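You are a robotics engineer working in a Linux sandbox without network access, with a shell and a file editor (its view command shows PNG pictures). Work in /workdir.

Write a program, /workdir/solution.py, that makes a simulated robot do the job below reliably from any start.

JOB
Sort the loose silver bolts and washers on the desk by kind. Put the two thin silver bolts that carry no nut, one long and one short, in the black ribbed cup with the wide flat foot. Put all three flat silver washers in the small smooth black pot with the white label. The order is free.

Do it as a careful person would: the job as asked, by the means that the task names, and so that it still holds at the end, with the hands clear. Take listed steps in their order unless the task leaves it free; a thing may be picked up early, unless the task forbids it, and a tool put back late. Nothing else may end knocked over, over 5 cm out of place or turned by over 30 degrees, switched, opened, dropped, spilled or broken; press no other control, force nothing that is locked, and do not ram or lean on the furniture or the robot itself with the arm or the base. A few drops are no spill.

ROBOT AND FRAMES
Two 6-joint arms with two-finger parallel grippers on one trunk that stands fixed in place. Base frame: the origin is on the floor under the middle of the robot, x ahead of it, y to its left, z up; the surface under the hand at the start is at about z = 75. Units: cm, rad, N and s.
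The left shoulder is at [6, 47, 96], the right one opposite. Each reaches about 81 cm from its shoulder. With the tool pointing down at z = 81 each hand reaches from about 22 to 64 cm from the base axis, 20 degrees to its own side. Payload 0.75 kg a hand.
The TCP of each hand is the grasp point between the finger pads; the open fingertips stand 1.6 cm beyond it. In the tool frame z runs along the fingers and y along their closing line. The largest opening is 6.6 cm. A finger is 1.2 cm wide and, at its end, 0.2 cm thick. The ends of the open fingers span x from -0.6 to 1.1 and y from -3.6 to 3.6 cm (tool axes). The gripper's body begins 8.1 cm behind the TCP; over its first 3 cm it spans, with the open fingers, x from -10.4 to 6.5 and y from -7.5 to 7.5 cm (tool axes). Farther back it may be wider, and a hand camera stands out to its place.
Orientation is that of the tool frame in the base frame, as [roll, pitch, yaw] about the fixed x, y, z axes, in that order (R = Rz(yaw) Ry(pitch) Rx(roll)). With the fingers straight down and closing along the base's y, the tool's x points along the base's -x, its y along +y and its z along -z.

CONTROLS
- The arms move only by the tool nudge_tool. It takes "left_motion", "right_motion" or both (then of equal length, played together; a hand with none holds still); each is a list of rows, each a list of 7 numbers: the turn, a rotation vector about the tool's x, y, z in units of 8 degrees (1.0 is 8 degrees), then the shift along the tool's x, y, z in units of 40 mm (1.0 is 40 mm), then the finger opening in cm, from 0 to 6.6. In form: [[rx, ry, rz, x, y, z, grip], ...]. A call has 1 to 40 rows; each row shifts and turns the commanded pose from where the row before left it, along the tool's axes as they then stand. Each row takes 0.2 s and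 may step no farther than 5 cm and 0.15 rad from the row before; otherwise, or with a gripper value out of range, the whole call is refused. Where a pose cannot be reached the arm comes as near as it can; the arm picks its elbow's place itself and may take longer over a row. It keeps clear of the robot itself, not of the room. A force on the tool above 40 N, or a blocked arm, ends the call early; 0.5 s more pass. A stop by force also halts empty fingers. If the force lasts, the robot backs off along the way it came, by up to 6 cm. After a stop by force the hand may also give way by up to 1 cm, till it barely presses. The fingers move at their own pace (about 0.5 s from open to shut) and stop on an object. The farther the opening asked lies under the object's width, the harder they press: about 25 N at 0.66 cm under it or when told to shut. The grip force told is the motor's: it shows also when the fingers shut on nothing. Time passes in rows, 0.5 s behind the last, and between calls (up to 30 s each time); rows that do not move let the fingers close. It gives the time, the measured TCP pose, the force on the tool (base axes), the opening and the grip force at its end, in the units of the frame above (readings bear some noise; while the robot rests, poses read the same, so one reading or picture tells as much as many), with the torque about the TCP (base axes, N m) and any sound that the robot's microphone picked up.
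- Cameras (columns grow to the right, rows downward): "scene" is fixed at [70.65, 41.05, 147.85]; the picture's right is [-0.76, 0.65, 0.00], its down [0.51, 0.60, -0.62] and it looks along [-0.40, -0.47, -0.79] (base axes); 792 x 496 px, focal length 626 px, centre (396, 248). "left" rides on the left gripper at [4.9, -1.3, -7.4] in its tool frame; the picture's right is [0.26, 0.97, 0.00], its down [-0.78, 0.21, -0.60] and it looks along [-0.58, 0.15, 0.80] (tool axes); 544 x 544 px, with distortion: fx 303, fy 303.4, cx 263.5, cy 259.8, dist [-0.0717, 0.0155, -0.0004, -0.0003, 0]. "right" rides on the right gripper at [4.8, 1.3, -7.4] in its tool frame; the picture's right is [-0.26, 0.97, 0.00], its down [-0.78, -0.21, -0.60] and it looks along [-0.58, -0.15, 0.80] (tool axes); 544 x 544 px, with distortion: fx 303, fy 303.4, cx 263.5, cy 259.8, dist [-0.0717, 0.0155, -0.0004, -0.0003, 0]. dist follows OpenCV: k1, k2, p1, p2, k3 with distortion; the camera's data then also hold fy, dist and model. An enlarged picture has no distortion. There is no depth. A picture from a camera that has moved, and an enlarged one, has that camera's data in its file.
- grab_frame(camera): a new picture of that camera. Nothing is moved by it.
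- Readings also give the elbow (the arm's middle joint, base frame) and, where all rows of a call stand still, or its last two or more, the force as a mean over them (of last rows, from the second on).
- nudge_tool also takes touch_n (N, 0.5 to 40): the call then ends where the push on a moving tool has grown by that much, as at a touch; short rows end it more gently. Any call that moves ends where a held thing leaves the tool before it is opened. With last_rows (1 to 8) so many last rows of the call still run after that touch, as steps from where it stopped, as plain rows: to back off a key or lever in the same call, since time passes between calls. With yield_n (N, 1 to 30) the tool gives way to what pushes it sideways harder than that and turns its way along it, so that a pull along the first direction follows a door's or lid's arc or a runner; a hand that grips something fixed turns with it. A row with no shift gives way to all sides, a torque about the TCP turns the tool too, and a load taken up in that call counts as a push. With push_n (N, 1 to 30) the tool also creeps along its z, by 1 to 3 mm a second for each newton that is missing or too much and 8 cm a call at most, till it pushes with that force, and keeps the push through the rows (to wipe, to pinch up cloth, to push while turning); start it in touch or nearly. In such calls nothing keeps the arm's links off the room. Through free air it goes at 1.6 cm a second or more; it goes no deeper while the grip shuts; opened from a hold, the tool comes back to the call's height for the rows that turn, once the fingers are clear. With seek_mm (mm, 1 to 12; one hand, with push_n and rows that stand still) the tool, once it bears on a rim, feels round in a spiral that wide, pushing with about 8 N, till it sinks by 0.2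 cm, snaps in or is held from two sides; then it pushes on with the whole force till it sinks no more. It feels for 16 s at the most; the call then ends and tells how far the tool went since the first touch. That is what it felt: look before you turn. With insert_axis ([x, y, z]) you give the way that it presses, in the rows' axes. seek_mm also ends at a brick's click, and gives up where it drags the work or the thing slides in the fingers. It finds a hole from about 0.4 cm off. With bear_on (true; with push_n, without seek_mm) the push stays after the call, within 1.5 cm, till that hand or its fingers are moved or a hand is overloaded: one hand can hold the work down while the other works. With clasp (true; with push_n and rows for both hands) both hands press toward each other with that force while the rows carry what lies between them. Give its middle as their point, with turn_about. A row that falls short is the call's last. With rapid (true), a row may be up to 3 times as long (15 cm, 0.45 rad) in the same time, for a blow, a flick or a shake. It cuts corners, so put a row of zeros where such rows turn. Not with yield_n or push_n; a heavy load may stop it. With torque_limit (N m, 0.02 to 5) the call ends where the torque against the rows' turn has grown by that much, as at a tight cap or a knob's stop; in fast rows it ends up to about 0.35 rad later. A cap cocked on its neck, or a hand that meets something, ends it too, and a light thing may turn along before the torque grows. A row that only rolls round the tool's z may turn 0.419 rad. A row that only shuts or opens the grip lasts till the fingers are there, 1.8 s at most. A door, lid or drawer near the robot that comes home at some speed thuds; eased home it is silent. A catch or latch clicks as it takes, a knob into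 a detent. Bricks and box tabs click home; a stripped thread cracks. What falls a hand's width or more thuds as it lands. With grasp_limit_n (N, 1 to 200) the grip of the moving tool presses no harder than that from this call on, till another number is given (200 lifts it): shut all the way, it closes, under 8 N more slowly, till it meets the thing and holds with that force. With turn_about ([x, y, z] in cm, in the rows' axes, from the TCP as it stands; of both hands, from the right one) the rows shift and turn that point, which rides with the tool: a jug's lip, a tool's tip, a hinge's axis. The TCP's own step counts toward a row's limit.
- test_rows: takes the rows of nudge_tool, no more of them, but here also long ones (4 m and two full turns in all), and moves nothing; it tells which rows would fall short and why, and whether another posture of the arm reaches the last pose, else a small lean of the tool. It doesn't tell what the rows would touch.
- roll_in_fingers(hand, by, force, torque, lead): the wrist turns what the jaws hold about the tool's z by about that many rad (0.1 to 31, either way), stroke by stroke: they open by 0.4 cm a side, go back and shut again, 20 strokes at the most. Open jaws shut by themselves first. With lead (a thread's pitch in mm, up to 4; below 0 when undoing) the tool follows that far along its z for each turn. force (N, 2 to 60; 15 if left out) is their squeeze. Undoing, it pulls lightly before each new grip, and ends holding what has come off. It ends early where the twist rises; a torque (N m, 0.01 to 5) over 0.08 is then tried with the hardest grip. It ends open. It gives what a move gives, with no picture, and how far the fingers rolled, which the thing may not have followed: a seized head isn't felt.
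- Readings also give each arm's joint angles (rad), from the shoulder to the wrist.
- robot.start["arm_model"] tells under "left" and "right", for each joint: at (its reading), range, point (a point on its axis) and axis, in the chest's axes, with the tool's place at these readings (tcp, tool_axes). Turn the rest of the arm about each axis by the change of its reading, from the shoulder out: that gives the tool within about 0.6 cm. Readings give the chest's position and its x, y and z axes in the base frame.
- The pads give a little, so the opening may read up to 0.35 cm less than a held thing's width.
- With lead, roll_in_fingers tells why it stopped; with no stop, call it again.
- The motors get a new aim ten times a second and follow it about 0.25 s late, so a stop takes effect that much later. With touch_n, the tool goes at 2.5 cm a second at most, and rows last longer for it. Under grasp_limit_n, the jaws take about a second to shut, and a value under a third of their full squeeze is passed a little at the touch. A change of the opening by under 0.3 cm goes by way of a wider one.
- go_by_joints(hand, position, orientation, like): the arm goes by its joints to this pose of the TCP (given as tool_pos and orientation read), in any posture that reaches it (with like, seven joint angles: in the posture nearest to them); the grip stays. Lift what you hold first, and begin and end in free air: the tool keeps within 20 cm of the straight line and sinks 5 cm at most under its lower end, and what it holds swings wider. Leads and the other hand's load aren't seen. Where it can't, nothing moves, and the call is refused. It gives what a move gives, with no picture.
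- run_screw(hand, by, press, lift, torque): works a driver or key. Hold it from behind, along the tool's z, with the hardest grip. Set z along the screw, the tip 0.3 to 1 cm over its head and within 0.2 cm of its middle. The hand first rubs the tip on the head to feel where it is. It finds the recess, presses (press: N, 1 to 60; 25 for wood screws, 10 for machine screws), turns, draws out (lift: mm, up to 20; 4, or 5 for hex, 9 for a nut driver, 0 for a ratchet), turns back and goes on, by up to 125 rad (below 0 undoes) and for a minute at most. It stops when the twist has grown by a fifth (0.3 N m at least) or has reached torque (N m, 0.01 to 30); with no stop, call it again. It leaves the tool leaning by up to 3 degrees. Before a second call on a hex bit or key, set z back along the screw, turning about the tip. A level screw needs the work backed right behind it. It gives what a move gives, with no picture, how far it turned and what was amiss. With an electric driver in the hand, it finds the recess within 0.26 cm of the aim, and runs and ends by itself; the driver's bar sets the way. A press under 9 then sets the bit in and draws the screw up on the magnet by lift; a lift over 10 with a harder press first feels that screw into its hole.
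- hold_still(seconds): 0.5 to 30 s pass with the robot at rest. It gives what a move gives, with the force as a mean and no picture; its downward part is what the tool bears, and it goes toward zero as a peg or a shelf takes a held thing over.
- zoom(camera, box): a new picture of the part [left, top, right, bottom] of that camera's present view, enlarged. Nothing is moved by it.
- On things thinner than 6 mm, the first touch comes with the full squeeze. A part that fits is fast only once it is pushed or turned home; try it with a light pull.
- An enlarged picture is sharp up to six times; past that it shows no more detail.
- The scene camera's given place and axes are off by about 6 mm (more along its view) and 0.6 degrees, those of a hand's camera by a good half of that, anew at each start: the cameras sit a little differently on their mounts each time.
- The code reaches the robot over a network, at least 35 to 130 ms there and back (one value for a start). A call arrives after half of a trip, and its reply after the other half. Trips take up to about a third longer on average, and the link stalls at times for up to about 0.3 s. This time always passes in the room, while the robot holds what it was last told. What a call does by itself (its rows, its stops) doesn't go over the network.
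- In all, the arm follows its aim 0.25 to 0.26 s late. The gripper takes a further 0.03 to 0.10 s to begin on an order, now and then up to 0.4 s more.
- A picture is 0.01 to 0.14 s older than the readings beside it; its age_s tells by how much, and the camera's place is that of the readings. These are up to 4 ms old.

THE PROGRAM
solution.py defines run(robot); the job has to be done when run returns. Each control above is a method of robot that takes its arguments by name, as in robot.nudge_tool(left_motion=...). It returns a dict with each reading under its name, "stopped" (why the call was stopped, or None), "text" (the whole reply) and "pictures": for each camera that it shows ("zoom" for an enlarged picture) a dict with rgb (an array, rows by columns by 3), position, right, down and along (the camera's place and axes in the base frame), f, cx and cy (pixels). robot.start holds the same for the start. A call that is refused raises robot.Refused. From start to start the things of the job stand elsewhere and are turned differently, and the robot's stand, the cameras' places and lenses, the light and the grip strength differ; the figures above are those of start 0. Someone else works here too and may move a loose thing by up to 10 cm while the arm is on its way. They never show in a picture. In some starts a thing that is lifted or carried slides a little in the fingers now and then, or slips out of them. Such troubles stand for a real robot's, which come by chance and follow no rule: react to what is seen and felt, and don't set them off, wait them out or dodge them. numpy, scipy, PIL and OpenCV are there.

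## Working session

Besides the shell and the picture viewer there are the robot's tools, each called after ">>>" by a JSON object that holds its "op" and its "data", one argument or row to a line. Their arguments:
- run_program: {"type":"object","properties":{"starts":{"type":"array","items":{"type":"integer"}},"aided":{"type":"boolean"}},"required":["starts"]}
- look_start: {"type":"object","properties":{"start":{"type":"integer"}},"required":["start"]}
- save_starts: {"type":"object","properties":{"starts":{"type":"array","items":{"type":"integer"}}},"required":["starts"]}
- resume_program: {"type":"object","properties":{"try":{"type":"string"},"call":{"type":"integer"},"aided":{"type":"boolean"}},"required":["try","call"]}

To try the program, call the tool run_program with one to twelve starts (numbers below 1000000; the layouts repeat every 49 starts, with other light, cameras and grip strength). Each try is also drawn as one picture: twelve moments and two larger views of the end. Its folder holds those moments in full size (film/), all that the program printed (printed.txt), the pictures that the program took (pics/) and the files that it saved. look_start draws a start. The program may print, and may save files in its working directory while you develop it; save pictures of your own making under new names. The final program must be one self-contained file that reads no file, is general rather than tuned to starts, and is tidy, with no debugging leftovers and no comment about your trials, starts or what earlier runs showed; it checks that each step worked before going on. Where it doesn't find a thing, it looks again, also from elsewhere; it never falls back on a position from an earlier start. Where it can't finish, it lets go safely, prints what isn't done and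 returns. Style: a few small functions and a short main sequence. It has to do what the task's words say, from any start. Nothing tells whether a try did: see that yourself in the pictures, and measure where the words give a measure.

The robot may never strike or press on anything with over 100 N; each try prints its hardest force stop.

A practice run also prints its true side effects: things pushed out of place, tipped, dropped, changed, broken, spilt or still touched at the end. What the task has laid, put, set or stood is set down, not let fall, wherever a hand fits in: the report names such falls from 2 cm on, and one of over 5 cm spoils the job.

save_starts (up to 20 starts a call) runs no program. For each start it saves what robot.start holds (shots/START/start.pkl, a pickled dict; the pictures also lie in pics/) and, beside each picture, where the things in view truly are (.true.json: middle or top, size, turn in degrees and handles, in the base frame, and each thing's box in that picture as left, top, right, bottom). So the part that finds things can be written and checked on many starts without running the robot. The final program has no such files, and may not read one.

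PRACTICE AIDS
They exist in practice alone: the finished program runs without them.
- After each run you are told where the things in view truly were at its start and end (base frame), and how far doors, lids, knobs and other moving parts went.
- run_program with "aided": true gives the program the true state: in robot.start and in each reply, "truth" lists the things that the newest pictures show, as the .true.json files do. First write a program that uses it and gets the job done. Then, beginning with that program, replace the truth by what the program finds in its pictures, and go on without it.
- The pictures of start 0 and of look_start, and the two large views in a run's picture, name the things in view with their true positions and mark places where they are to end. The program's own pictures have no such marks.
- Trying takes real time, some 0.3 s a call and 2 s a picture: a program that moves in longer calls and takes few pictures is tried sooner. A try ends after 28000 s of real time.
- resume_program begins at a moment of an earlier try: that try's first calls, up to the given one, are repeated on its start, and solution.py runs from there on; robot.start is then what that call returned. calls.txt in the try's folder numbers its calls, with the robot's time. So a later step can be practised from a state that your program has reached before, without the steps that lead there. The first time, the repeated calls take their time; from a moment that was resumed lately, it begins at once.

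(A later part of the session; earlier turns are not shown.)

```bash
cd /workdir && cat src/p4.py; cat src/dbg.py
```

```text
# ---------------------------------------------------------------- finding the things

HOME = {"small washer": "pot", "large washer": "pot", "short bolt": "cup", "long bolt": "cup"}


def scene_tiles(robot, whole):
    """Enlarged, overlapping parts of the scene camera's view that show the work area."""
    size = np.rint(0.4 * whole.size)
    for where in product((0, 0.5, 1), repeat=2):
        corner = np.rint((whole.size - size) * where)
        samples = corner + size * list(product((0.2, 0.5, 0.8), repeat=2))
        if within(WORK_AREA, whole.on_desk(whole.rays(samples))).any():
            box = np.r_[corner, corner + size].astype(int).tolist()
            yield View(robot.zoom(camera="scene", box=box)["pictures"]["zoom"])


def survey(robot, desk):
    """The things that the scene camera sees."""
    whole = View(robot.grab_frame(camera="scene")["pictures"]["scene"])
    tiles = list(scene_tiles(robot, whole))
    for tile in tiles:
        desk.add(tile)
    vessels = find_vessels([whole])
    return vessels + find_small(tiles, vessels)


def survey_by_hand(arms, vessels):
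    """The things that the hands' cameras see from above."""
    views = []
    for arm in arms:
        arm.grip(6.5)
        for x, y in ((26, 26), (42, 28), (56, 24), (54, 8), (42, 0), (27, 4)):
            arm.move(arm.posture(np.array([x, y * arm.outward, DESK + 13])))
            views.append(arm.look())
        arm.park()
    if len(vessels) < len(VESSELS):
        vessels = find_vessels(views)
    return vessels + find_small(views, vessels)


def sight_part(arm, part, fit):
    """The part as the hand's camera now sees it."""
    seen = fit(arm.look(), part, 0.8)
    if seen.score < 0.37 or apart(seen.place, part.place) > 1.4:
        raise Unfit(f"the {part.kind} is not where it was seen")
    return seen


def sight_vessel(arm, vessel):
    """The vessel as the hand's camera now sees it."""
    seen = refit(arm.look(), vessel, 3)
    if seen.score < 0.4 or apart(seen.place, vessel.place) > 2:
        raise Trouble(f"the {vessel.kind} is not where it was seen")
    return seen


# ---------------------------------------------------------------- planning

WIDTH = {"small washer": 1.8, "large washer": 2.4, "short bolt": 0.6, "long bolt": 0.6}
MOUTH = 2.6  # inner radius of the vessels


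def lean(pose):
    return np.arccos(min(-pose[2, 2], 1))


def room(points, things):
    """The least gap between the points and the sides of those things that reach up to them."""
    gaps = [apart(points[points[:, 2] < DESK + height + 0.5], thing.place) - radius
            for thing in things for radius, height in [extent(thing.kind)]]
    return np.concatenate(gaps + [[np.inf]]).min()


def finger_edges(pose, opening):
    return transform(pose, np.vstack([np.vstack(fingers(opening, length)) for length in np.arange(0.2, 7, 0.2)]))


def grasp_pose(arm, part, twist, tilt):
    """The pose with the open fingertips on the desk on either side of the part."""
    pose = arm.posture(part.place + [0, 0, CARRY], twist, tilt)
    tips = np.vstack(fingers(WIDTH[part.kind] + 1.2, 0)) @ pose[:3, :3].T
    skid = turn([0, 0, arm.bearing(part.place)]) @ [0.15, 0, 0]  # of a hand that presses on the desk
    pose = shifted(at_height(pose, -tips[:, 2].min()), -skid)
    if part.kind in BOLTS:
        return shifted(pose, turn([0, 0, part.yaw]) @ [0.2, 0, 0])  # clear of the head
    return shifted(pose, 0.8 * pose[2, 0] * pose[:3, 0] * [1, 1, 0])  # the tips' low end grips


def rank_grasps(arm, part, others):
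    """This arm's grasps of the part as (awkwardness, twist, tilt), the handiest first."""
    def cost(twist, tilt):
        pose = grasp_pose(arm, part, twist, tilt)
        closing = pose[:3, 1]
        if part.kind in BOLTS:
            skew = 2 * abs(closing[2]) + 15 * (closing @ turn([0, 0, part.yaw])[:, 0]) ** 2
        else:
            skew = 10 * abs(closing[2]) + 0.1 * abs(closing[0])  # level, and along the desk's edge
        crowding = max(0.7 - room(finger_edges(pose, WIDTH[part.kind] + 1.2), others), 0)
        return lean(pose) + skew + crowding + 0.03 * abs(twist)

    tilts = (0, 0.12, 0.24, 0.36) if part.place[0] < 30 else (0,)
    return sorted((cost(*turns), *turns) for turns in product(np.radians(np.arange(-100, 101, 5)), tilts))


def plan_grasp(arm, part, others):
    """The twist and tilt of the handiest grasp that keeps the hand clear of the trunk."""
    for _, twist, tilt in rank_grasps(arm, part, others)[:40]:
        if arm.reaches(shifted(grasp_pose(arm, part, twist, tilt), [-0.8, 0, -1])):
            return twist, tilt
    raise Unfit(f"the {part.kind} is out of reach")


def plan_release(arm, part, vessel, opening):
    """The lowest pose in the vessel at which the opened fingers clear its rim."""
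    rim, middle = extent(vessel.kind)[1], arm.posture(vessel.place + [0, 0, CARRY])
    ahead = turn([0, 0, arm.bearing(vessel.place)])[:, 0]
    for height in np.arange(min(1.4 + extent(part.kind)[0] * np.sin(lean(middle)), rim - 0.2), rim, 0.1):
        for shift in (0, 0.2, 0.4, 0.6):
            pose = shifted(at_height(middle, height), shift * ahead)
            edges = finger_edges(pose, opening)
            if apart(edges[edges[:, 2] < DESK + rim + 0.1], vessel.place).max() < MOUTH - 0.4:
                return pose
    return pose


def plan_way(arm, goal, others):
    """A place to pass on the way to the goal, so that the load goes over nothing tall."""
    start, end = arm.tip[:3, 3], goal[:3, 3]
    aside = np.cross(end - start, [0, 0, 1]) / (apart(end, start) + 1)
    tall = [thing for thing in others if thing.kind not in HOME]

    def merit(via):
        track = np.vstack([np.linspace(start, via), np.linspace(via, end)]) * [1, 1, 0]
        return min(room(track[15:-15], tall), 2.5) - 20 * max(lean(arm.posture(via)) - lean(goal) - 0.1, 0)

    return max(((start + end) / 2 + step * aside for step in (0, 3, -3, 6, -6, 9, -9)), key=merit)


def free_place(desk, others):
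    """A bare spot of the desk that both arms reach."""
    places = [np.array([x, y, DESK]) for x, y in product((34, 37, 40), (0, 3, -3, 6, -6))]
    return max(places, key=lambda place: min(room(place[None], others), 5) + 5 * desk.bare(place) - 0.2 * abs(place[1]))


def choose_arms(arms, part, vessel, others):
    """The arm to pick the part up, and the arm to put it in its vessel."""
    picks = {arm: rank_grasps(arm, part, others)[0][0] for arm in arms}
    puts = {arm: lean(arm.posture(vessel.place + [0, 0, CARRY])) for arm in arms}
    return min(product(arms, arms), key=lambda pair: 2 * picks[pair[0]] ** 2 + 2 * puts[pair[1]] ** 4
               + 0.4 * (pair[0] is not pair[1]))


# ---------------------------------------------------------------- handling

def check_hold(arm):
    kind = arm.load[0].kind
    if not max(WIDTH[kind] - 0.6, 0.2) < arm.width < WIDTH[kind] + 0.6:
        raise Trouble(f"the {kind} is not in the fingers")


def pick(arm, part, others):
    """Close in on the part, looking again on the way down, then grip and lift it."""
    arm.other.park()
    arm.grip(WIDTH[part.kind] + 1.2)
    arm.move(at_height(grasp_pose(arm, part, *plan_grasp(arm, part, others)), TRAVEL))
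    rough = sight_part(arm, part, identify)
    twist, tilt = plan_grasp(arm, rough, others)
    arm.settle(shifted(grasp_pose(arm, rough, twist, tilt), [0, 0, 2]), 0.4)
    part = sight_part(arm, rough, refit)
    pose = grasp_pose(arm, part, twist + part.yaw - rough.yaw, tilt)
    arm.settle(shifted(pose, [0, 0, 0.7]), 0.25)
    arm.touch_down(pose)
    arm.load = part, pose
    arm.grip(WIDTH[part.kind] - 0.4)  # a hard first touch would shoot the part out
    arm.grip(0)
    check_hold(arm)
    arm.settle(at_height(pose, CARRY), 0.4)
    check_hold(arm)


def carry(arm, goal, others):
    arm.settle(arm.posture(plan_way(arm, goal, others)), 0.4)
    arm.settle(goal, 0.4)


def release(arm, opening):
    """Open the fingers, narrow them so that they can't wedge in a vessel, and draw them back."""
    arm.grip(opening)
    arm.grip(max(arm.width - 0.35, 0))
    if arm.width > arm.opening + 0.25:
        raise Trouble(f"the {arm.load[0].kind} is still in the fingers")
    arm.load = None
    arm.move(shifted(arm.tip, -1.5 * arm.tip[:3, 2]))
    arm.rise()


def put_in(arm, vessel, others):
    """Carry the held part over the vessel, lower it in and let go."""
    part, rim = arm.load[0], extent(vessel.kind)[1]
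    opening = WIDTH[part.kind] + (0.9 if part.kind in BOLTS else 0.35)
    pose = plan_release(arm, part, vessel, opening)
    clear = rim + 0.8 + (extent(part.kind)[0] + 1) * np.sin(lean(pose))
    carry(arm, at_height(pose, max(clear, CARRY)), others)
    pose = plan_release(arm, part, sight_vessel(arm, vessel), opening)
    arm.settle(at_height(pose, (clear + rim) / 2 + 0.1), 0.2)
    arm.settle(pose, 0.25)
    check_hold(arm)
    release(arm, opening)


def set_down(arm, place, others):
    """Lay the held part on the desk at that place, the way it lay before."""
    part, grasp = arm.load
    swing = arm.bearing(place) - arm.bearing(part.place)
    pose = offset(grasp, np.r_[0, 0, swing, place - part.place])
    if arm.tip[2, 3] > pose[2, 3] + 0.8:
        arm.move(at_height(arm.tip, CARRY))
        carry(arm, at_height(pose, CARRY), others)
        arm.look()
        arm.settle(shifted(pose, [0, 0, 0.4]), 0.25)
    release(arm, WIDTH[part.kind] + 1.2)
    return part._replace(place=place, yaw=part.yaw + swing)


def clear_hands(arms, things):
    """Put whatever may be between the fingers back where it lay, and park."""
    for arm in arms:
        if arm.load:
            set_down(arm, arm.load[0].place, things)
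        arm.park()


def sort_part(arms, part, things):
    """Bring one part to its vessel, handing it over by way of the desk if one arm can't."""
    vessel = next(thing for thing in things if thing.kind == HOME[part.kind])
    others = [thing for thing in things if thing is not part]
    first, last = choose_arms(arms, part, vessel, others)
    pick(first, part, others)
    if last is not first:
        pick(last, set_down(first, free_place(first.desk, others), others), others)
    put_in(last, vessel, [thing for thing in others if thing is not vessel])


# ---------------------------------------------------------------- the job

class Job:
    """The things as last seen, what is still to be sorted, and where attempts came to nothing."""

    def __init__(self, robot):
        self.robot, self.desk = robot, DeskMap()
        self.arms = [Arm(robot, side, self.desk) for side in ("left", "right")]
        self.arms[1].other, self.arms[0].other = self.arms
        self.things, self.missing, self.failures = [], Counter(pot=3, cup=2), []

    def tries(self, part):
        return sum(count for place, count in self.failures if apart(place, part.place) < 1.5)

    def next_part(self):
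        """The surest loose part whose vessel is in sight, or None."""
        kinds = {thing.kind for thing in self.things}
        parts = [part for part in self.things if HOME.get(part.kind) in kinds and self.tries(part) < TRIES
                 and (self.missing[HOME[part.kind]] > 0 or margin(part) > 0.12)]
        return max(parts, key=lambda part: margin(part) - 0.05 * self.tries(part), default=None)

    def look_around(self):
        """See where the things are now; False if no loose part is left."""
        clear_hands(self.arms, self.things)
        for arm in self.arms:
            arm.calibrate()
        self.things = survey(self.robot, self.desk)
        if +self.missing and not self.next_part():
            self.things = survey_by_hand(self.arms, [thing for thing in self.things if thing.kind in VESSELS])
        return self.next_part() is not None

    def sort_parts(self):
        while part := self.next_part():
            try:
                sort_part(self.arms, part, self.things)
            except Trouble as trouble:
                self.failures.append((part.place, 2 if isinstance(trouble, Unfit) else 1))
                raise
            self.missing[HOME[part.kind]] -= 1
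            self.things = [thing for thing in self.things if thing is not part]


def run(robot):
    job = Job(robot)
    for _ in range(ROUNDS):
        try:
            if not job.look_around():
                break
            job.sort_parts()
        except (Trouble, robot.Refused) as trouble:
            print(f"Looking again: {trouble}")
    for _ in range(TRIES):
        with suppress(Trouble, robot.Refused):
            clear_hands(job.arms, job.things)
    for vessel, count in (+job.missing).items():
        print(f"Not done: {count} of the parts for the {vessel} not seen going in")


# ======== development hooks
import pickle, time, traceback, builtins
np.set_printoptions(precision=2, suppress=True, linewidth=200)
LOG = []; TRUTH = {}; CALLS = [0]; SPY = False
def log(*a): builtins.print(*a, file=open('dbg.txt', 'a'))
def print(*a): builtins.print(*a); log('PRINT', *a)
def fmt(t): return '%s %s %d %.2f' % (t.kind, t.place, np.degrees(t.yaw), t.score)
class Spy:
    def __init__(s, r): s._r = r; s.start = r.start; s.Refused = r.Refused
    def __getattr__(s, n):
        def f(**k):
            if CALLS[0] > 420: raise RuntimeError("too long")
            r = getattr(s._r, n)(**k); s.last = r; CALLS[0] += 1
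            if n in ('zoom', 'grab_frame'):
                LOG.append(dict(n=CALLS[0], cam=k['camera'], box=k.get('box'), pic=list(r['pictures'].values())[0], truth=r.get('truth')))
            if r.get('stopped'): log('STOP %d' % CALLS[0], r['stopped'])
            elif n == 'nudge_tool' and any(w in r['text'] for w in ('sound', 'thud', 'short')): log('TEXT', [l for l in r['text'].split('\n') if any(w in l for w in ('sound', 'thud', 'short'))])
            return r
        return f
def wrap(owner, name, after):
    g = globals()
    if owner is None and name not in g: return
    old = getattr(owner, name) if owner else g[name]
    def new(*a, **k):
        r = old(*a, **k); after(r, *a, **k); return r
    setattr(owner, name, new) if owner else g.__setitem__(name, new)
def _mv(r, s, goal, *a, **k):
    e = between(goal, s.tip)
    log('  %d' % CALLS[0], s.side[0], 'goal', goal[:3, 3], 'lean %d' % np.degrees(lean(goal)), 'err', e[3:], np.degrees(e[:3]).round(1), 'lag', ' '.join('%s%d' % ('v^'[w], 1000 * l) for w, l in np.delete(np.c_[s.ways, s.command - s.joints].astype(object), 2, 0) for w in [int(w)]), 'F', s.robot.last[s.side + '_wrist_force'], 'w', s.width)
def spy(s, tag):
    if not SPY: return
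    s.robot.zoom(camera=s.side, box=[172, 110, 352, 290]); LOG[-1]['tag'] = 'spy ' + tag
    v = View(s.robot.start['pictures']['scene']); c = np.clip(v.pixels(s.tip[:3, 3]) - [66, 41], 0, v.size - [132, 83]).astype(int)
    s.robot.zoom(camera='scene', box=[int(x) for x in (*c, *(c + [132, 83]))]); LOG[-1]['tag'] = 'spy ' + tag
def _look(v, s, *a, **k):
    LOG[-1].update(tag='look', tip=v.tip, mount=v.mount, width=s.width, reading=s.reading)
    log(' LOOK %d' % CALLS[0], s.side, 'q %.2f A %d' % (v.quality, v.area), *v.rounds, 'bias', np.degrees(s.bias[:3]), s.bias[3:], 'tip', v.tip[:3, 3])
def _grip(r, s, o): log(' GRIP %d' % CALLS[0], o, 'w', s.width, 'f', s.robot.last[s.side + '_grip_force'], 'tip', s.tip[:3, 3]); spy(s, 'grip %.1f %.2f' % (o, s.width))
wrap(Arm, 'move', _mv); wrap(Arm, 'look', _look); wrap(Arm, 'grip', _grip)
wrap(Arm, 'touch_down', lambda r, s, *a: spy(s, 'touch'))
for n in ('sight_part', 'sight_vessel'): wrap(None, n, lambda r, s, t, *a: log(' SIGHT', fmt(r), 'moved', r.place - t.place))
wrap(None, 'measure_mount', lambda r, p, m, o: log('MOUNT', r[1], r[0][:3, 3] - m[:3, 3], o))
for n in ('survey', 'survey_by_hand'): wrap(None, n, lambda r, *a, **k: log('SURVEY %d' % CALLS[0], *['\n   ' + fmt(t) for t in r]))
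wrap(None, 'plan_grasp', lambda r, s, p, *a: log(' PLAN %d' % CALLS[0], s.side, np.degrees(r)))
wrap(None, 'pick', lambda r, s, p, *a: (log('PICKED', fmt(p)), spy(s, 'lifted')))
wrap(None, 'put_in', lambda r, s, p, *a: (log('PUT', fmt(p)), spy(s, 'put')))
_run = run
def run(robot):
    t = time.process_time()
    try: _run(Spy(robot))
    except Exception: print(traceback.format_exc())
    log('CPU', time.process_time() - t)
    pickle.dump(LOG, open('log.pkl', 'wb'))
```

>>> {"op": "run_program", "data": {
  "starts": [0,4,16,17,165,19,204,210,208,205,51,197],
  "aided": true
}}

```text
start 0: the program ran to its end; ended at 341 s after 182 calls; force stops 0; side effects: none; picture: runs/021_start0/film.png
truly, at the start (base frame, cm): long six-millimetre bolt middle [48.3, 20.4, 75.4], turned -21.0 degrees; ribbed end cap middle [55.7, 18.9, 76.2], turned 1.0 degrees; short six-millimetre bolt middle [45.1, 8.9, 75.4], turned -104.0 degrees; eight-millimetre washer middle [45.1, 1.3, 75.1], turned 113.0 degrees; small black pot middle [54.8, -7.6, 76.7], turned -94.0 degrees; six-millimetre washer middle [44.4, -4.2, 75.1], turned 124.0 degrees; six-millimetre washer middle [48.1, -22.2, 75.1], turned 108.0 degrees; vented controller lid middle [60.9, 32.8, 78.4], turned -61.0 degrees; black controller box middle [61.6, 33.1, 76.6], turned -69.0 degrees; yellow bolt middle [56.5, -24.0, 76.8], turned -78.0 degrees; yellow nut middle [56.5, -24.0, 76.4], turned -78.0 degrees; big silver bolt middle [60.0, -30.0, 77.1], turned -78.0 degrees; big silver nut middle [60.0, -30.0, 76.5], turned -78.0 degrees; medium spanner middle [68.0, -17.0, 75.4], turned -28.0 degrees
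truly, at the end (base frame, cm): long six-millimetre bolt middle [55.7, 18.7, 76.3], turned -35.0 degrees; ribbed end cap middle [55.7, 18.9, 76.2], turned 1.0 degrees; short six-millimetre bolt middle [55.7, 19.1, 75.8], turned -22.0 degrees; eight-millimetre washer middle [55.3, -8.0, 75.5], turned 115.0 degrees; small black pot middle [54.9, -7.9, 76.7], turned -95.0 degrees; six-millimetre washer middle [55.4, -7.6, 75.8], turned 146.0 degrees

start 4: the program ran to its end; ended at 363 s after 178 calls; force stops 0; side effects: none; picture: runs/021_start4/film.png
truly, at the start (base frame, cm): long six-millimetre bolt middle [35.2, 27.3, 75.4], turned -157.0 degrees; ribbed end cap middle [57.1, 14.8, 76.2], turned -20.0 degrees; short six-millimetre bolt middle [27.6, 10.1, 75.4], turned 133.0 degrees; eight-millimetre washer middle [32.8, 4.1, 75.1], turned 57.0 degrees; small black pot middle [48.2, -17.6, 76.7], turned 153.0 degrees; six-millimetre washer middle [27.0, -11.8, 75.1], turned -15.0 degrees; six-millimetre washer middle [34.3, -19.3, 75.1], turned -154.0 degrees; vented controller lid middle [55.9, 32.8, 78.4], turned -61.0 degrees; black controller box middle [56.6, 33.1, 76.6], turned -69.0 degrees; yellow bolt middle [51.5, -24.0, 76.8], turned -78.0 degrees; yellow nut middle [51.5, -24.0, 76.4], turned -78.0 degrees; big silver bolt middle [55.0, -30.0, 77.1], turned -78.0 degrees; big silver nut middle [55.0, -30.0, 76.5], turned -78.0 degrees; medium spanner middle [63.0, -17.0, 75.4], turned -28.0 degrees
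truly, at the end (base frame, cm): long six-millimetre bolt middle [57.3, 14.7, 75.8], turned 150.0 degrees; ribbed end cap middle [57.1, 14.8, 76.2], turned -20.0 degrees; short six-millimetre bolt middle [58.2, 15.5, 75.8], turned 158.0 degrees; eight-millimetre washer middle [48.1, -17.9, 75.8], turned 19.0 degrees; small black pot middle [48.2, -17.7, 76.7], turned 152.0 degrees

start 16: the program ran to its end; ended at 331 s after 170 calls; force stops 0; side effects: none; picture: runs/021_start16/film.png
truly, at the start (base frame, cm): long six-millimetre bolt middle [39.2, 21.0, 75.4], turned 138.0 degrees; ribbed end cap middle [58.1, 4.4, 76.2], turned -10.0 degrees; short six-millimetre bolt middle [25.0, 7.4, 75.4], turned 125.0 degrees; eight-millimetre washer middle [31.2, -0.1, 75.1], turned -167.0 degrees; small black pot middle [54.2, -8.1, 76.7], turned -174.0 degrees; six-millimetre washer middle [24.2, -11.5, 75.1], turned -73.0 degrees; six-millimetre washer middle [42.0, -17.8, 75.1], turned 15.0 degrees; vented controller lid middle [55.9, 27.8, 78.4], turned -61.0 degrees; black controller box middle [56.6, 28.1, 76.6], turned -69.0 degrees; yellow bolt middle [51.5, -29.0, 76.8], turned -78.0 degrees; yellow nut middle [51.5, -29.0, 76.4], turned -78.0 degrees; big silver bolt middle [55.0, -35.0, 77.1], turned -78.0 degrees; big silver nut middle [55.0, -35.0, 76.5], turned -78.0 degrees; short five-millimetre bolt middle [50.2, 49.2, 75.3], turned -50.0 degrees; medium spanner middle [63.0, -22.0, 75.4], turned -28.0 degrees
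truly, at the end (base frame, cm): long six-millimetre bolt middle [58.9, 4.2, 75.8], turned 146.0 degrees; ribbed end cap middle [58.1, 4.4, 76.2], turned -10.0 degrees; short six-millimetre bolt middle [56.8, 3.6, 75.9], turned 95.0 degrees; eight-millimetre washer middle [53.9, -7.8, 75.5], turned -130.0 degrees; small black pot middle [53.6, -8.1, 76.7], turned -177.0 degrees; six-millimetre washer middle [54.0, -7.5, 75.7], turned -38.0 degrees; six-millimetre washer middle [54.1, -7.7, 75.8], turned 53.0 degrees
truly, parts that move: touch pad slides from 0 (shut) to 1 (open) mm: -0 at the start, -0 to -0 on the way, -0 at the end; controller power button slides from 0 (shut) to 2 (open) mm: -0 at the start, -0 to -0 on the way, -0 at the end

start 17: the program ran to its end; ended at 713 s after 297 calls; force stops 0; side effects: screwdriver tipped; screwdriver was pushed out of place; black pot was pushed out of place; picture: runs/021_start17/film.png
truly, at the start (base frame, cm): long six-millimetre bolt middle [37.7, 9.8, 75.4], turned -99.0 degrees; ribbed end cap middle [44.4, 7.5, 76.2], turned 112.0 degrees; short six-millimetre bolt middle [32.6, 1.7, 75.4], turned -23.0 degrees; eight-millimetre washer middle [32.2, -3.5, 75.1], turned -106.0 degrees; small black pot middle [47.9, -3.7, 76.7], turned -114.0 degrees; six-millimetre washer middle [31.2, -16.8, 75.1], turned 107.0 degrees; six-millimetre washer middle [41.8, -25.3, 75.1], turned 143.0 degrees; yellow bolt middle [46.5, -29.0, 76.8], turned -78.0 degrees; yellow nut middle [46.5, -29.0, 76.4], turned -78.0 degrees; vented controller lid middle [50.9, 27.8, 78.4], turned -61.0 degrees; black controller box middle [51.6, 28.1, 76.6], turned -69.0 degrees; big silver bolt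 middle [50.0, -35.0, 77.1], turned -78.0 degrees; big silver nut middle [50.0, -35.0, 76.5], turned -78.0 degrees; medium spanner middle [58.0, -22.0, 75.4], turned -28.0 degrees; green circuit board middle [58.0, -45.0, 76.0], turned -82.0 degrees
truly, at the end (base frame, cm): long six-millimetre bolt middle [45.0, 8.2, 75.8], turned -56.0 degrees; ribbed end cap middle [44.3, 7.3, 76.2], turned 113.0 degrees; short six-millimetre bolt middle [44.0, 7.8, 75.8], turned -48.0 degrees; eight-millimetre washer middle [45.7, 1.3, 75.7], turned -140.0 degrees; small black pot middle [45.6, 1.5, 76.7], turned 167.0 degrees; six-millimetre washer middle [45.5, 1.2, 75.8], turned 73.0 degrees; cross screwdriver middle [46.1, 8.9, 78.9], turned -129.0 degrees; yellow bolt middle [46.5, -29.0, 76.8], turned -78.0 degrees; yellow nut middle [46.5, -29.0, 76.4], turned -78.0 degrees; vented controller lid middle [50.9, 27.8, 78.4], turned -61.0 degrees
truly, parts that move: controller power button slides from 0 (shut) to 2 (open) mm: -0 at the start, -0 to -0 on the way, -0 at the end; touch pad slides from 0 (shut) to 1 (open) mm: -0 at the start, -0 to -0 on the way, -0 at the end; left key slides from 0 (shut) to 1 (open) mm: -0 at the start, -0 to -0 on the way, -0 at the end; down key slides from 0 (shut) to 1 (open) mm: -0 at the start, -0 to -0 on the way, -0 at the end
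Looking again: the right arm stopped in row 5 (right hand): the held thing left the tool; the commanded pose is now the measured one
Not done: 1 of the parts for the pot not seen going in

start 165: the program ran to its end; ended at 369 s after 177 calls; force stops 0; side effects: none; picture: runs/021_start165/film.png
truly, at the start (base frame, cm): long six-millimetre bolt middle [42.0, 15.0, 75.4], turned 59.0 degrees; ribbed end cap middle [51.4, -1.9, 76.2], turned -161.0 degrees; short six-millimetre bolt middle [25.5, 6.8, 75.4], turned -15.0 degrees; eight-millimetre washer middle [27.8, -3.8, 75.1], turned -65.0 degrees; small black pot middle [51.8, -14.4, 76.7], turned 156.0 degrees; six-millimetre washer middle [33.2, -10.5, 75.1], turned -172.0 degrees; six-millimetre washer middle [36.4, -21.1, 75.1], turned -133.0 degrees; yellow bolt middle [51.5, -34.0, 76.8], turned -78.0 degrees; yellow nut middle [51.5, -34.0, 76.4], turned -78.0 degrees; vented controller lid middle [55.9, 22.8, 78.4], turned -61.0 degrees; medium spanner middle [63.0, -27.0, 75.4], turned -28.0 degrees; black controller box middle [56.6, 23.1, 76.6], turned -69.0 degrees
truly, at the end (base frame, cm): long six-millimetre bolt middle [51.4, -2.2, 75.8], turned 135.0 degrees; ribbed end cap middle [51.4, -1.9, 76.2], turned -161.0 degrees; short six-millimetre bolt middle [52.3, -1.1, 75.8], turned -54.0 degrees; small black pot middle [51.8, -14.4, 76.7], turned 155.0 degrees; six-millimetre washer middle [52.0, -14.3, 75.8], turned -132.0 degrees; big silver bolt middle [55.0, -40.0, 77.1], turned -78.0 degrees; big silver nut middle [55.0, -40.0, 76.5], turned -78.0 degrees; yellow bolt middle [51.5, -34.0, 76.8], turned -78.0 degrees; yellow nut middle [51.5,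 -34.0, 76.4], turned -78.0 degrees; soldering iron middle [64.4, -61.5, 79.3], turned -90.0 degrees; green circuit board middle [63.0, -50.0, 76.0], turned -82.0 degrees; soldering iron cord middle [58.1, -70.1, 75.7]; soldering iron rest middle [65.0, -61.5, 77.8], turned -90.0 degrees

start 19: the program ran to its end; ended at 414 s after 204 calls; force stops 0; side effects: none; picture: runs/021_start19/film.png
truly, at the start (base frame, cm): long six-millimetre bolt middle [36.7, 18.4, 75.4], turned 103.0 degrees; ribbed end cap middle [43.9, 15.1, 76.2], turned 85.0 degrees; short six-millimetre bolt middle [34.5, -1.3, 75.4], turned 65.0 degrees; eight-millimetre washer middle [32.4, -4.8, 75.1], turned -92.0 degrees; small black pot middle [45.1, -9.3, 76.7], turned 81.0 degrees; six-millimetre washer middle [27.1, -11.2, 75.1], turned 40.0 degrees; six-millimetre washer middle [41.2, -25.8, 75.1], turned -51.0 degrees; vented controller lid middle [50.9, 27.8, 78.4], turned -61.0 degrees; black controller box middle [51.6, 28.1, 76.6], turned -69.0 degrees; yellow bolt middle [46.5, -29.0, 76.8], turned -78.0 degrees; yellow nut middle [46.5, -29.0, 76.4], turned -78.0 degrees; medium spanner middle [58.0, -22.0, 75.4], turned -28.0 degrees; short five-millimetre bolt middle [45.2, 49.2, 75.3], turned -50.0 degrees
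truly, at the end (base frame, cm): long six-millimetre bolt middle [44.2, 14.5, 75.8], turned 140.0 degrees; ribbed end cap middle [44.0, 15.0, 76.2], turned 85.0 degrees; short six-millimetre bolt middle [44.8, 15.3, 75.8], turned 135.0 degrees; eight-millimetre washer middle [44.8, -9.3, 75.7], turned -72.0 degrees; small black pot middle [45.0, -9.2, 76.7], turned 81.0 degrees; six-millimetre washer middle [44.6, -9.5, 75.8], turned -150.0 degrees; yellow bolt middle [46.5, -29.0, 76.8], turned -78.0 degrees; yellow nut middle [46.5, -29.0, 76.4], turned -78.0 degrees; vented controller lid middle [50.9, 27.8, 78.4], turned -61.0 degrees; black controller box middle [51.6, 28.1, 76.6], turned -69.0 degrees
Looking again: the right arm stopped in row 18 (right hand): the held thing left the tool; the commanded pose is now the measured one

start 204: the program ran to its end; ended at 448 s after 208 calls; force stops 0; side effects: none; picture: runs/021_start204/film.png
truly, at the start (base frame, cm): long six-millimetre bolt middle [40.0, 25.5, 75.4], turned 147.0 degrees; ribbed end cap middle [59.5, 18.8, 76.2], turned 19.0 degrees; short six-millimetre bolt middle [32.5, 15.0, 75.4], turned -89.0 degrees; eight-millimetre washer middle [36.0, 3.7, 75.1], turned 9.0 degrees; small black pot middle [52.3, 4.0, 76.7], turned 105.0 degrees; six-millimetre washer middle [28.5, -8.2, 75.1], turned -59.0 degrees; six-millimetre washer middle [44.2, -21.2, 75.1], turned 67.0 degrees; yellow bolt middle [56.5, -24.0, 76.8], turned -78.0 degrees; yellow nut middle [56.5, -24.0, 76.4], turned -78.0 degrees; big silver bolt middle [60.0, -30.0, 77.1], turned -78.0 degrees; big silver nut middle [60.0, -30.0, 76.5], turned -78.0 degrees; medium spanner middle [68.0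, -17.0, 75.4], turned -28.0 degrees; vented controller lid middle [60.9, 32.8, 78.4], turned -61.0 degrees; controller power button middle [57.8, 36.0, 76.8], slid to -0.0 (shut 0.0, open 0.2)
truly, at the end (base frame, cm): long six-millimetre bolt middle [59.7, 18.2, 75.8], turned 86.0 degrees; ribbed end cap middle [59.5, 18.8, 76.2], turned 19.0 degrees; short six-millimetre bolt middle [59.1, 18.9, 76.2], turned -29.0 degrees; small black pot middle [52.1, 3.9, 76.7], turned 103.0 degrees
truly, parts that move: controller power button slides from 0 (shut) to 2 (open) mm: -0 at the start, -0 to -0 on the way, -0 at the end
Looking again: the right arm stopped in row 13 (right hand): the held thing left the tool; the commanded pose is now the measured one

start 210: the program ran to its end; ended at 752 s after 347 calls; force stops 0; side effects: none; picture: runs/021_start210/film.png
truly, at the start (base frame, cm): long six-millimetre bolt middle [48.7, 18.6, 75.4], turned -160.0 degrees; ribbed end cap middle [56.0, -6.9, 76.2], turned 8.0 degrees; short six-millimetre bolt middle [40.3, 4.5, 75.4], turned 154.0 degrees; eight-millimetre washer middle [32.3, 0.2, 75.1], turned 56.0 degrees; small black pot middle [54.4, -15.8, 76.7], turned -160.0 degrees; six-millimetre washer middle [40.4, -5.8, 75.1], turned -100.0 degrees; six-millimetre washer middle [48.1, -20.6, 75.1], turned -82.0 degrees; yellow bolt middle [56.5, -29.0, 76.8], turned -78.0 degrees; yellow nut middle [56.5, -29.0, 76.4], turned -78.0 degrees; big silver bolt middle [60.0, -35.0, 77.1], turned -78.0 degrees; big silver nut middle [60.0, -35.0, 76.5], turned -78.0 degrees; vented controller lid middle [60.9, 27.8, 78.4], turned -61.0 degrees; medium spanner middle [68.0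, -22.0, 75.4], turned -28.0 degrees; black controller box middle [61.6, 28.1, 76.6], turned -69.0 degrees
truly, at the end (base frame, cm): long six-millimetre bolt middle [63.9, -9.5, 75.8], turned -113.0 degrees; ribbed end cap middle [64.9, -10.0, 76.2], turned 7.0 degrees; short six-millimetre bolt middle [65.0, -9.9, 75.8], turned 48.0 degrees; eight-millimetre washer middle [54.0, -15.5, 75.5], turned 80.0 degrees; small black pot middle [53.9, -15.6, 76.7], turned -157.0 degrees; six-millimetre washer middle [53.9, -15.7, 75.8], turned -74.0 degrees; six-millimetre washer middle [53.7, -15.6, 75.7], turned 45.0 degrees
truly, parts that move: touch pad slides from 0 (shut) to 1 (open) mm: -0 at the start, -0 to -0 on the way, -0 at the end
Looking again: the right arm stopped in row 9 (right hand): the held thing left the tool; the commanded pose is now the measured one
Looking again: the right arm stopped in row 10 (right hand): the held thing left the tool; the commanded pose is now the measured one
Looking again: the cup is not where it was seen

start 208: the program ran to its end; ended at 347 s after 181 calls; force stops 0; side effects: none; picture: runs/021_start208/film.png
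truly, at the start (base frame, cm): long six-millimetre bolt middle [38.8, 16.0, 75.4], turned -7.0 degrees; ribbed end cap middle [61.4, 13.4, 76.2], turned -24.0 degrees; short six-millimetre bolt middle [23.3, 11.4, 75.4], turned -82.0 degrees; eight-millimetre washer middle [30.5, 6.8, 75.1], turned 43.0 degrees; small black pot middle [47.7, 3.0, 76.7], turned -134.0 degrees; six-millimetre washer middle [31.5, -10.3, 75.1], turned 144.0 degrees; six-millimetre washer middle [42.6, -16.6, 75.1], turned -122.0 degrees; yellow bolt middle [51.5, -19.0, 76.8], turned -78.0 degrees; yellow nut middle [51.5, -19.0, 76.4], turned -78.0 degrees; big silver bolt middle [55.0, -25.0, 77.1], turned -78.0 degrees; big silver nut middle [55.0, -25.0, 76.5], turned -78.0 degrees; medium spanner middle [63.0, -12.0, 75.4], turned -28.0 degrees
truly, at the end (base frame, cm): long six-millimetre bolt middle [61.4, 13.2, 75.8], turned -32.0 degrees; ribbed end cap middle [61.4, 13.4, 76.2], turned -24.0 degrees; short six-millimetre bolt middle [62.2, 13.6, 75.8], turned -33.0 degrees; eight-millimetre washer middle [48.2, 2.8, 75.8], turned -3.0 degrees; small black pot middle [47.7, 3.1, 76.7], turned -135.0 degrees; six-millimetre washer middle [48.2, 3.8, 75.6], turned -176.0 degrees; yellow bolt middle [51.5, -19.0, 76.8], turned -78.0 degrees; yellow nut middle [51.5, -19.0, 76.4], turned -78.0 degrees
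truly, parts that move: touch pad slides from 0 (shut) to 1 (open) mm: -0 at the start, -0 to -0 on the way, -0 at the end

start 205: the program ran to its end; ended at 345 s after 177 calls; force stops 0; side effects: none; picture: runs/021_start205/film.png
truly, at the start (base frame, cm): long six-millimetre bolt middle [35.7, 10.2, 75.4], turned -17.0 degrees; ribbed end cap middle [48.2, 16.5, 76.2], turned -108.0 degrees; short six-millimetre bolt middle [29.3, 3.6, 75.4], turned 60.0 degrees; eight-millimetre washer middle [26.5, -1.3, 75.1], turned -6.0 degrees; small black pot middle [59.2, -4.4, 76.7], turned -103.0 degrees; six-millimetre washer middle [23.8, -18.6, 75.1], turned 42.0 degrees; six-millimetre washer middle [37.5, -21.1, 75.1], turned -8.0 degrees; yellow bolt middle [51.5, -29.0, 76.8], turned -78.0 degrees; yellow nut middle [51.5, -29.0, 76.4], turned -78.0 degrees; big silver bolt middle [55.0, -35.0, 77.1], turned -78.0 degrees; big silver nut middle [55.0, -35.0, 76.5], turned -78.0 degrees; vented controller lid middle [55.9, 27.8, 78.4], turned -61.0 degrees; medium spanner middle [63.0, -22.0, 75.4], turned -28.0 degrees
truly, at the end (base frame, cm): long six-millimetre bolt middle [47.8, 17.3, 75.8], turned -28.0 degrees; ribbed end cap middle [48.2, 16.5, 76.2], turned -108.0 degrees; short six-millimetre bolt middle [48.6, 16.1, 75.8], turned 147.0 degrees; small black pot middle [58.9, -5.0, 76.7], turned -107.0 degrees; six-millimetre washer middle [59.1, -4.5, 75.8], turned 25.0 degrees; yellow bolt middle [51.5, -29.0, 76.8], turned -78.0 degrees; yellow nut middle [51.5, -29.0, 76.4], turned -78.0 degrees
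truly, parts that move: touch pad slides from 0 (shut) to 1 (open) mm: -0 at the start, -0 to -0 on the way, -0 at the end

start 51: the program ran to its end; ended at 787 s after 335 calls; force stops 0; side effects: big bolt was pushed out of place; big bolt was dropped, not set down; picture: runs/021_start51/film.png
truly, at the start (base frame, cm): long six-millimetre bolt middle [41.8, 11.2, 75.4], turned 10.0 degrees; ribbed end cap middle [49.1, 4.2, 76.2], turned 176.0 degrees; short six-millimetre bolt middle [22.5, 7.6, 75.4], turned -128.0 degrees; eight-millimetre washer middle [21.6, 2.5, 75.1], turned -142.0 degrees; small black pot middle [42.9, -19.1, 76.7], turned 109.0 degrees; six-millimetre washer middle [32.2, -1.0, 75.1], turned -102.0 degrees; six-millimetre washer middle [36.5, -11.8, 75.1], turned -96.0 degrees; yellow bolt middle [46.5, -29.0, 76.8], turned -78.0 degrees; yellow nut middle [46.5, -29.0, 76.4], turned -78.0 degrees; big silver bolt middle [50.0, -35.0, 77.1], turned -78.0 degrees; big silver nut middle [50.0, -35.0, 76.5], turned -78.0 degrees; medium spanner middle [58.0, -22.0, 75.4], turned -28.0 degrees; green circuit board middle [58.0, -45.0, 76.0], turned -82.0 degrees; vented controller lid middle [50.9, 27.8, 78.4], turned -61.0 degrees; cross screwdriver middle [72.0, -20.0, 76.5], turned -90.0 degrees; black controller box middle [51.6, 28.1, 76.6], turned -69.0 degrees
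truly, at the end (base frame, cm): long six-millimetre bolt middle [49.2, 4.7, 75.8], turned -51.0 degrees; ribbed end cap middle [49.1, 4.2, 76.2], turned 176.0 degrees; short six-millimetre bolt middle [49.0, 3.2, 75.8], turned -48.0 degrees; eight-millimetre washer middle [42.6, -19.3, 75.8], turned -96.0 degrees; small black pot middle [42.9, -19.1, 76.7], turned 109.0 degrees; big silver bolt middle [25.1, -17.2, 75.8], turned -72.0 degrees; big silver nut middle [25.6, -17.0, 75.8], turned -72.0 degrees; yellow bolt middle [46.5, -29.0, 76.8], turned -78.0 degrees; yellow nut middle [46.5, -29.0, 76.4], turned -78.0 degrees; vented controller lid middle [50.9, 27.8, 78.4], turned -61.0 degrees; black controller box middle [51.6, 28.1, 76.6], turned -69.0 degrees
truly, parts that move: controller power button slides from 0 (shut) to 2 (open) mm: -0 at the start, -0 to -0 on the way, -0 at the end; touch pad slides from 0 (shut) to 1 (open) mm: -0 at the start, -0 to -0 on the way, -0 at the end; left key slides from 0 (shut) to 1 (open) mm: -0 at the start, -0 to -0 on the way, -0 at the end; down key slides from 0 (shut) to 1 (open) mm: -0 at the start, -0 to -0 on the way, -0 at the end
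Looking again: the long bolt is not where it was seen
Looking again: the short bolt is not in the fingers

start 197: the program ran to its end; ended at 361 s after 175 calls; force stops 0; side effects: none; picture: runs/021_start197/film.png
truly, at the start (base frame, cm): long six-millimetre bolt middle [40.7, 20.2, 75.4], turned -109.0 degrees; ribbed end cap middle [54.4, 9.3, 76.2], turned -42.0 degrees; short six-millimetre bolt middle [27.2, 15.2, 75.4], turned -123.0 degrees; eight-millimetre washer middle [31.4, 0.4, 75.1], turned -93.0 degrees; small black pot middle [60.4, -9.5, 76.7], turned 152.0 degrees; six-millimetre washer middle [26.7, -12.7, 75.1], turned 55.0 degrees; six-millimetre washer middle [46.2, -20.8, 75.1], turned -59.0 degrees; yellow bolt middle [51.5, -29.0, 76.8], turned -78.0 degrees; yellow nut middle [51.5, -29.0, 76.4], turned -78.0 degrees; vented controller lid middle [55.9, 27.8, 78.4], turned -61.0 degrees; black controller box middle [56.6, 28.1, 76.6], turned -69.0 degrees; big silver bolt middle [55.0, -35.0, 77.1], turned -78.0 degrees; big silver nut middle [55.0, -35.0, 76.5], turned -78.0 degrees; medium spanner middle [63.0, -22.0, 75.4], turned -28.0 degrees
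truly, at the end (base frame, cm): long six-millimetre bolt middle [53.8, 9.7, 75.8], turned -39.0 degrees; ribbed end cap middle [54.1, 9.5, 76.2], turned -43.0 degrees; short six-millimetre bolt middle [53.5, 8.9, 75.8], turned -38.0 degrees; eight-millimetre washer middle [61.2, -9.4, 75.7], turned -71.0 degrees; small black pot middle [60.4, -9.7, 76.7], turned 152.0 degrees; six-millimetre washer middle [61.0, -9.4, 75.8], turned -40.0 degrees
truly, parts that move: touch pad slides from 0 (shut) to 1 (open) mm: -0 at the start, -0 to -0 on the way, -0 at the end
```

```bash
cd /workdir && cat dev/lg.sh; grep -nE "SURVEY|^   [a-z]|PICKED|PUT|PRINT|STOP|SIGHT|GRIP|TEXT" runs/021_start17/dbg.txt | cut -c1-170
```

```text
#!/bin/bash
# lg.sh RUN [from to] : log lines whose call number is in range
awk -v a=${2:-0} -v b=${3:-99999} '{ if ($0 ~ /^  [0-9]/) n=$1; else if ($0 ~ /^ ?(LOOK|GRIP|STOP|SURVEY|PLAN) /) n=$2; if (n>=a && n<=b) print }' /workdir/runs/$1/dbg.txt | sed -E 's/ +/ /g; s/\[ /[/g; s/ \]/]/g' | cut -c1-190
3: GRIP 3 4.0 w 4.0 f 0.1 tip [ 16.93  20.3  102.5 ]
7: GRIP 7 4.0 w 4.0 f 0.2 tip [ 17.03 -20.08 102.4 ]
11:SURVEY 17 
12:   cup [43.71  6.97 75.  ] 0 0.91 
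13:   pot [47.47 -4.06 75.  ] 0 0.75 
14:   small washer [ 41.45 -25.51  75.  ] 0 0.90 
15:   large washer [31.67 -4.02 75.  ] 0 0.89 
16:   small washer [ 30.77 -17.25  75.  ] 0 0.89 
17:   thick post [ 49.98 -34.7   75.  ] 0 0.84 
18:   thin post [ 46.32 -28.98  75.  ] 0 0.76 
19:   long bolt [37.04  9.21 75.  ] -99 0.72 
20:   short bolt [32.04  1.11 75.  ] -20 0.69 
21:   spanner ring [ 50.65 -18.78  75.  ] 0 0.66
22: GRIP 18 3.0 w 3.0 f 0.1 tip [ 16.88 -20.31 102.45]
26: SIGHT small washer [ 41.52 -25.47  75.  ] 0 0.80 moved [0.07 0.04 0.  ]
30: SIGHT small washer [ 41.53 -25.43  75.  ] 0 0.81 moved [0.01 0.04 0.  ]
37: GRIP 32 1.4 w 1.7 f 8.0 tip [ 41.24 -25.35  75.04]
38: GRIP 33 0 w 1.67 f 11.5 tip [ 41.24 -25.35  75.04]
40:PICKED small washer [ 41.45 -25.51  75.  ] 0 0.90
44: SIGHT pot [47.3  -4.06 75.  ] 0 0.63 moved [-0.17  0.    0.  ]
50:STOP 43 stopped in row 5 (right hand): the held thing left the tool; the commanded pose is now the measured one
51:PRINT Looking again: the right arm stopped in row 5 (right hand): the held thing left the tool; the commanded pose is now the measured one
59: GRIP 51 3.0 w 3.0 f 0.1 tip [ 41.45 -25.35  75.57]
60: GRIP 52 2.65 w 2.7 f 0.1 tip [ 41.54 -25.38  75.56]
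64:SURVEY 62 
65:   cup [43.77  7.   75.  ] 0 0.91 
66:   pot [47.47 -4.06 75.  ] 0 0.74 
67:   large washer [31.67 -4.02 75.  ] 0 0.89 
68:   small washer [ 30.77 -17.25  75.  ] 0 0.89 
69:   thick post [ 49.98 -34.7   75.  ] 0 0.84 
70:   thin post [ 46.52 -28.78  75.  ] 0 0.76 
71:   long bolt [37.04  9.21 75.  ] -99 0.72 
72:   short bolt [32.04  1.11 75.  ] -22 0.70 
73:   spanner ring [ 50.65 -18.78  75.  ] 0 0.66
74: GRIP 63 3.5999999999999996 w 3.59 f 0.0 tip [ 16.75 -20.29 102.7 ]
78: SIGHT large washer [31.67 -4.02 75.  ] 0 0.61 moved [-0.  0.  0.]
82: SIGHT large washer [31.63 -4.01 75.  ] 0 0.68 moved [-0.04  0.01  0.  ]
90: GRIP 78 2.0 w 2.27 f 7.7 tip [31.69 -4.28 75.03]
91: GRIP 79 0 w 2.27 f 11.3 tip [31.69 -4.28 75.08]
94:PICKED large washer [31.67 -4.02 75.  ] 0 0.89
98: SIGHT pot [47.31 -4.06 75.  ] 0 0.63 moved [-0.16  0.01  0.  ]
105: GRIP 91 2.75 w 2.75 f 0.0 tip [47.53 -3.74 77.28]
106: GRIP 92 2.4 w 2.35 f 0.0 tip [47.57 -3.75 77.34]
109:PUT pot [47.47 -4.06 75.  ] 0 0.74
110: GRIP 95 3.0 w 2.97 f 0.2 tip [47.02 -4.07 82.52]
114: SIGHT small washer [ 30.73 -17.18  75.  ] 0 0.71 moved [-0.04  0.07  0.  ]
118: SIGHT small washer [ 30.82 -17.16  75.  ] 0 0.81 moved [0.1  0.02 0.  ]
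127: GRIP 111 1.4 w 1.7 f 8.3 tip [ 30.77 -17.1   75.  ]
128: GRIP 112 0 w 1.67 f 11.5 tip [ 30.8  -17.18  75.  ]
130:PICKED small washer [ 30.77 -17.25  75.  ] 0 0.89
136: SIGHT pot [47.26 -3.98 75.  ] 0 0.64 moved [-0.21  0.08  0.  ]
141: GRIP 123 2.15 w 2.19 f 0.0 tip [47.41 -3.84 77.11]
142: GRIP 124 1.8399999999999999 w 1.81 f 0.1 tip [47.41 -3.82 77.08]
145:PUT pot [47.47 -4.06 75.  ] 0 0.74
147: GRIP 128 1.7999999999999998 w 1.81 f 0.0 tip [ 16.73  20.48 102.9 ]
151: SIGHT long bolt [36.95  9.09 75.  ] -95 0.65 moved [-0.09 -0.11  0.  ]
155: SIGHT long bolt [36.93  9.21 75.  ] -93 0.51 moved [-0.02  0.12  0.  ]
162: GRIP 142 0.19999999999999996 w 0.51 f 9.0 tip [36.75  9.09 75.03]
163: GRIP 143 0 w 0.51 f 11.9 tip [36.76  8.99 75.07]
165:PICKED long bolt [37.04  9.21 75.  ] -99 0.72
169: SIGHT cup [43.79  7.03 75.  ] 0 0.54 moved [0.02 0.04 0.  ]
172: GRIP 150 1.5 w 1.51 f 0.0 tip [43.9   7.15 76.02]
173: GRIP 151 1.1600000000000001 w 1.19 f 0.0 tip [43.9   7.2  76.08]
176:PUT cup [43.77  7.   75.  ] 0 0.91
177: GRIP 154 1.7999999999999998 w 1.81 f 0.0 tip [43.91  7.49 82.26]
181: SIGHT short bolt [31.99  1.11 75.  ] -22 0.74 moved [-0.05  0.    0.  ]
185: SIGHT short bolt [32.03  1.07 75.  ] -20 0.76 moved [ 0.04 -0.04  0.  ]
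192: GRIP 168 0.19999999999999996 w 0.51 f 8.4 tip [32.15  1.22 74.96]
193: GRIP 169 0 w 0.51 f 12.3 tip [32.15  1.22 74.96]
195:PICKED short bolt [32.04  1.11 75.  ] -22 0.70
199: SIGHT cup [43.83  7.01 75.  ] 0 0.58 moved [0.07 0.01 0.  ]
207: GRIP 181 1.5 w 1.51 f 0.1 tip [43.66  7.12 76.14]
208: GRIP 182 1.1600000000000001 w 1.19 f 0.0 tip [43.69  7.08 76.05]
211:PUT cup [43.77  7.   75.  ] 0 0.91
213:SURVEY 192 
214:   cup [43.71  6.97 75.  ] 0 0.90 
215:   pot [47.43 -3.97 75.  ] 0 0.73 
216:   thick post [ 49.98 -34.7   75.  ] 0 0.83 
217:   thin post [ 46.52 -28.78  75.  ] 0 0.76 
218:   spanner ring [ 50.65 -18.78  75.  ] 0 0.66
219: GRIP 193 6.5 w 6.53 f 0.0 tip [ 16.03  19.39 102.62]
233: GRIP 207 6.5 w 6.51 f 0.0 tip [ 16.25 -20.6  102.44]
247:SURVEY 220 
248:   cup [43.71  6.97 75.  ] 0 0.90 
249:   pot [47.43 -3.97 75.  ] 0 0.73 
250:   thin post [ 46.2  -29.18  75.  ] 0 0.93 
251:   thick post [ 49.62 -35.09  75.  ] 0 0.69 
252:   thin post [ 50.93 -18.33  75.  ] 0 0.69 
253:   long bolt [ 71.91 -21.34  75.  ] -80 0.58 
254:   long bolt [ 71.84 -26.76  75.  ] 82 0.49 
255:   long bolt [ 63.49 -23.83  75.  ] 162 0.49
256: GRIP 221 1.7999999999999998 w 1.81 f 0.1 tip [ 16.31 -20.65 102.25]
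260: SIGHT long bolt [ 71.83 -21.    75.  ] -89 0.37 moved [-0.08  0.34  0.  ]
265: SIGHT long bolt [ 72.09 -21.59  75.  ] -91 0.39 moved [ 0.26 -0.59  0.  ]
279: GRIP 244 0.19999999999999996 w 0.54 f 10.9 tip [ 72.12 -21.88  75.78]
280: GRIP 245 0 w 0.51 f 11.9 tip [ 72.11 -21.86  75.78]
283:PICKED long bolt [ 71.91 -21.34  75.  ] -80 0.58
287: SIGHT cup [43.75  7.01 75.  ] 0 0.46 moved [0.04 0.04 0.  ]
295: GRIP 258 1.5 w 1.51 f 0.0 tip [43.44  6.84 76.46]
296: GRIP 259 1.1600000000000001 w 1.11 f 0.0 tip [43.41  6.82 76.28]
299:PUT cup [43.71  6.97 75.  ] 0 0.90
301:SURVEY 269 
302:   pot [45.02  0.94 75.  ] 0 0.62 
303:   thick post [ 49.98 -34.7   75.  ] 0 0.83 
304:   thin post [ 46.52 -28.78  75.  ] 0 0.76 
305:   spanner ring [ 50.65 -18.78  75.  ] 0 0.66
306: GRIP 270 6.5 w 6.53 f 0.0 tip [ 15.72  19.18 103.05]
320: GRIP 284 6.5 w 6.53 f 0.1 tip [ 15.49 -20.87 102.5 ]
334:SURVEY 297 
335:   cup [43.73  6.98 75.  ] 0 0.67 
336:   pot [45.06  0.97 75.  ] 0 0.76 
337:   thin post [ 46.17 -29.11  75.  ] 0 0.90 
338:   thin post [ 50.94 -18.51  75.  ] 0 0.69 
339:   short bolt [ 50.15 -35.55  75.  ] -45 0.55 
340:   long bolt [ 63.33 -23.88  75.  ] 168 0.48
341:PRINT Not done: 1 of the parts for the pot not seen going in
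```

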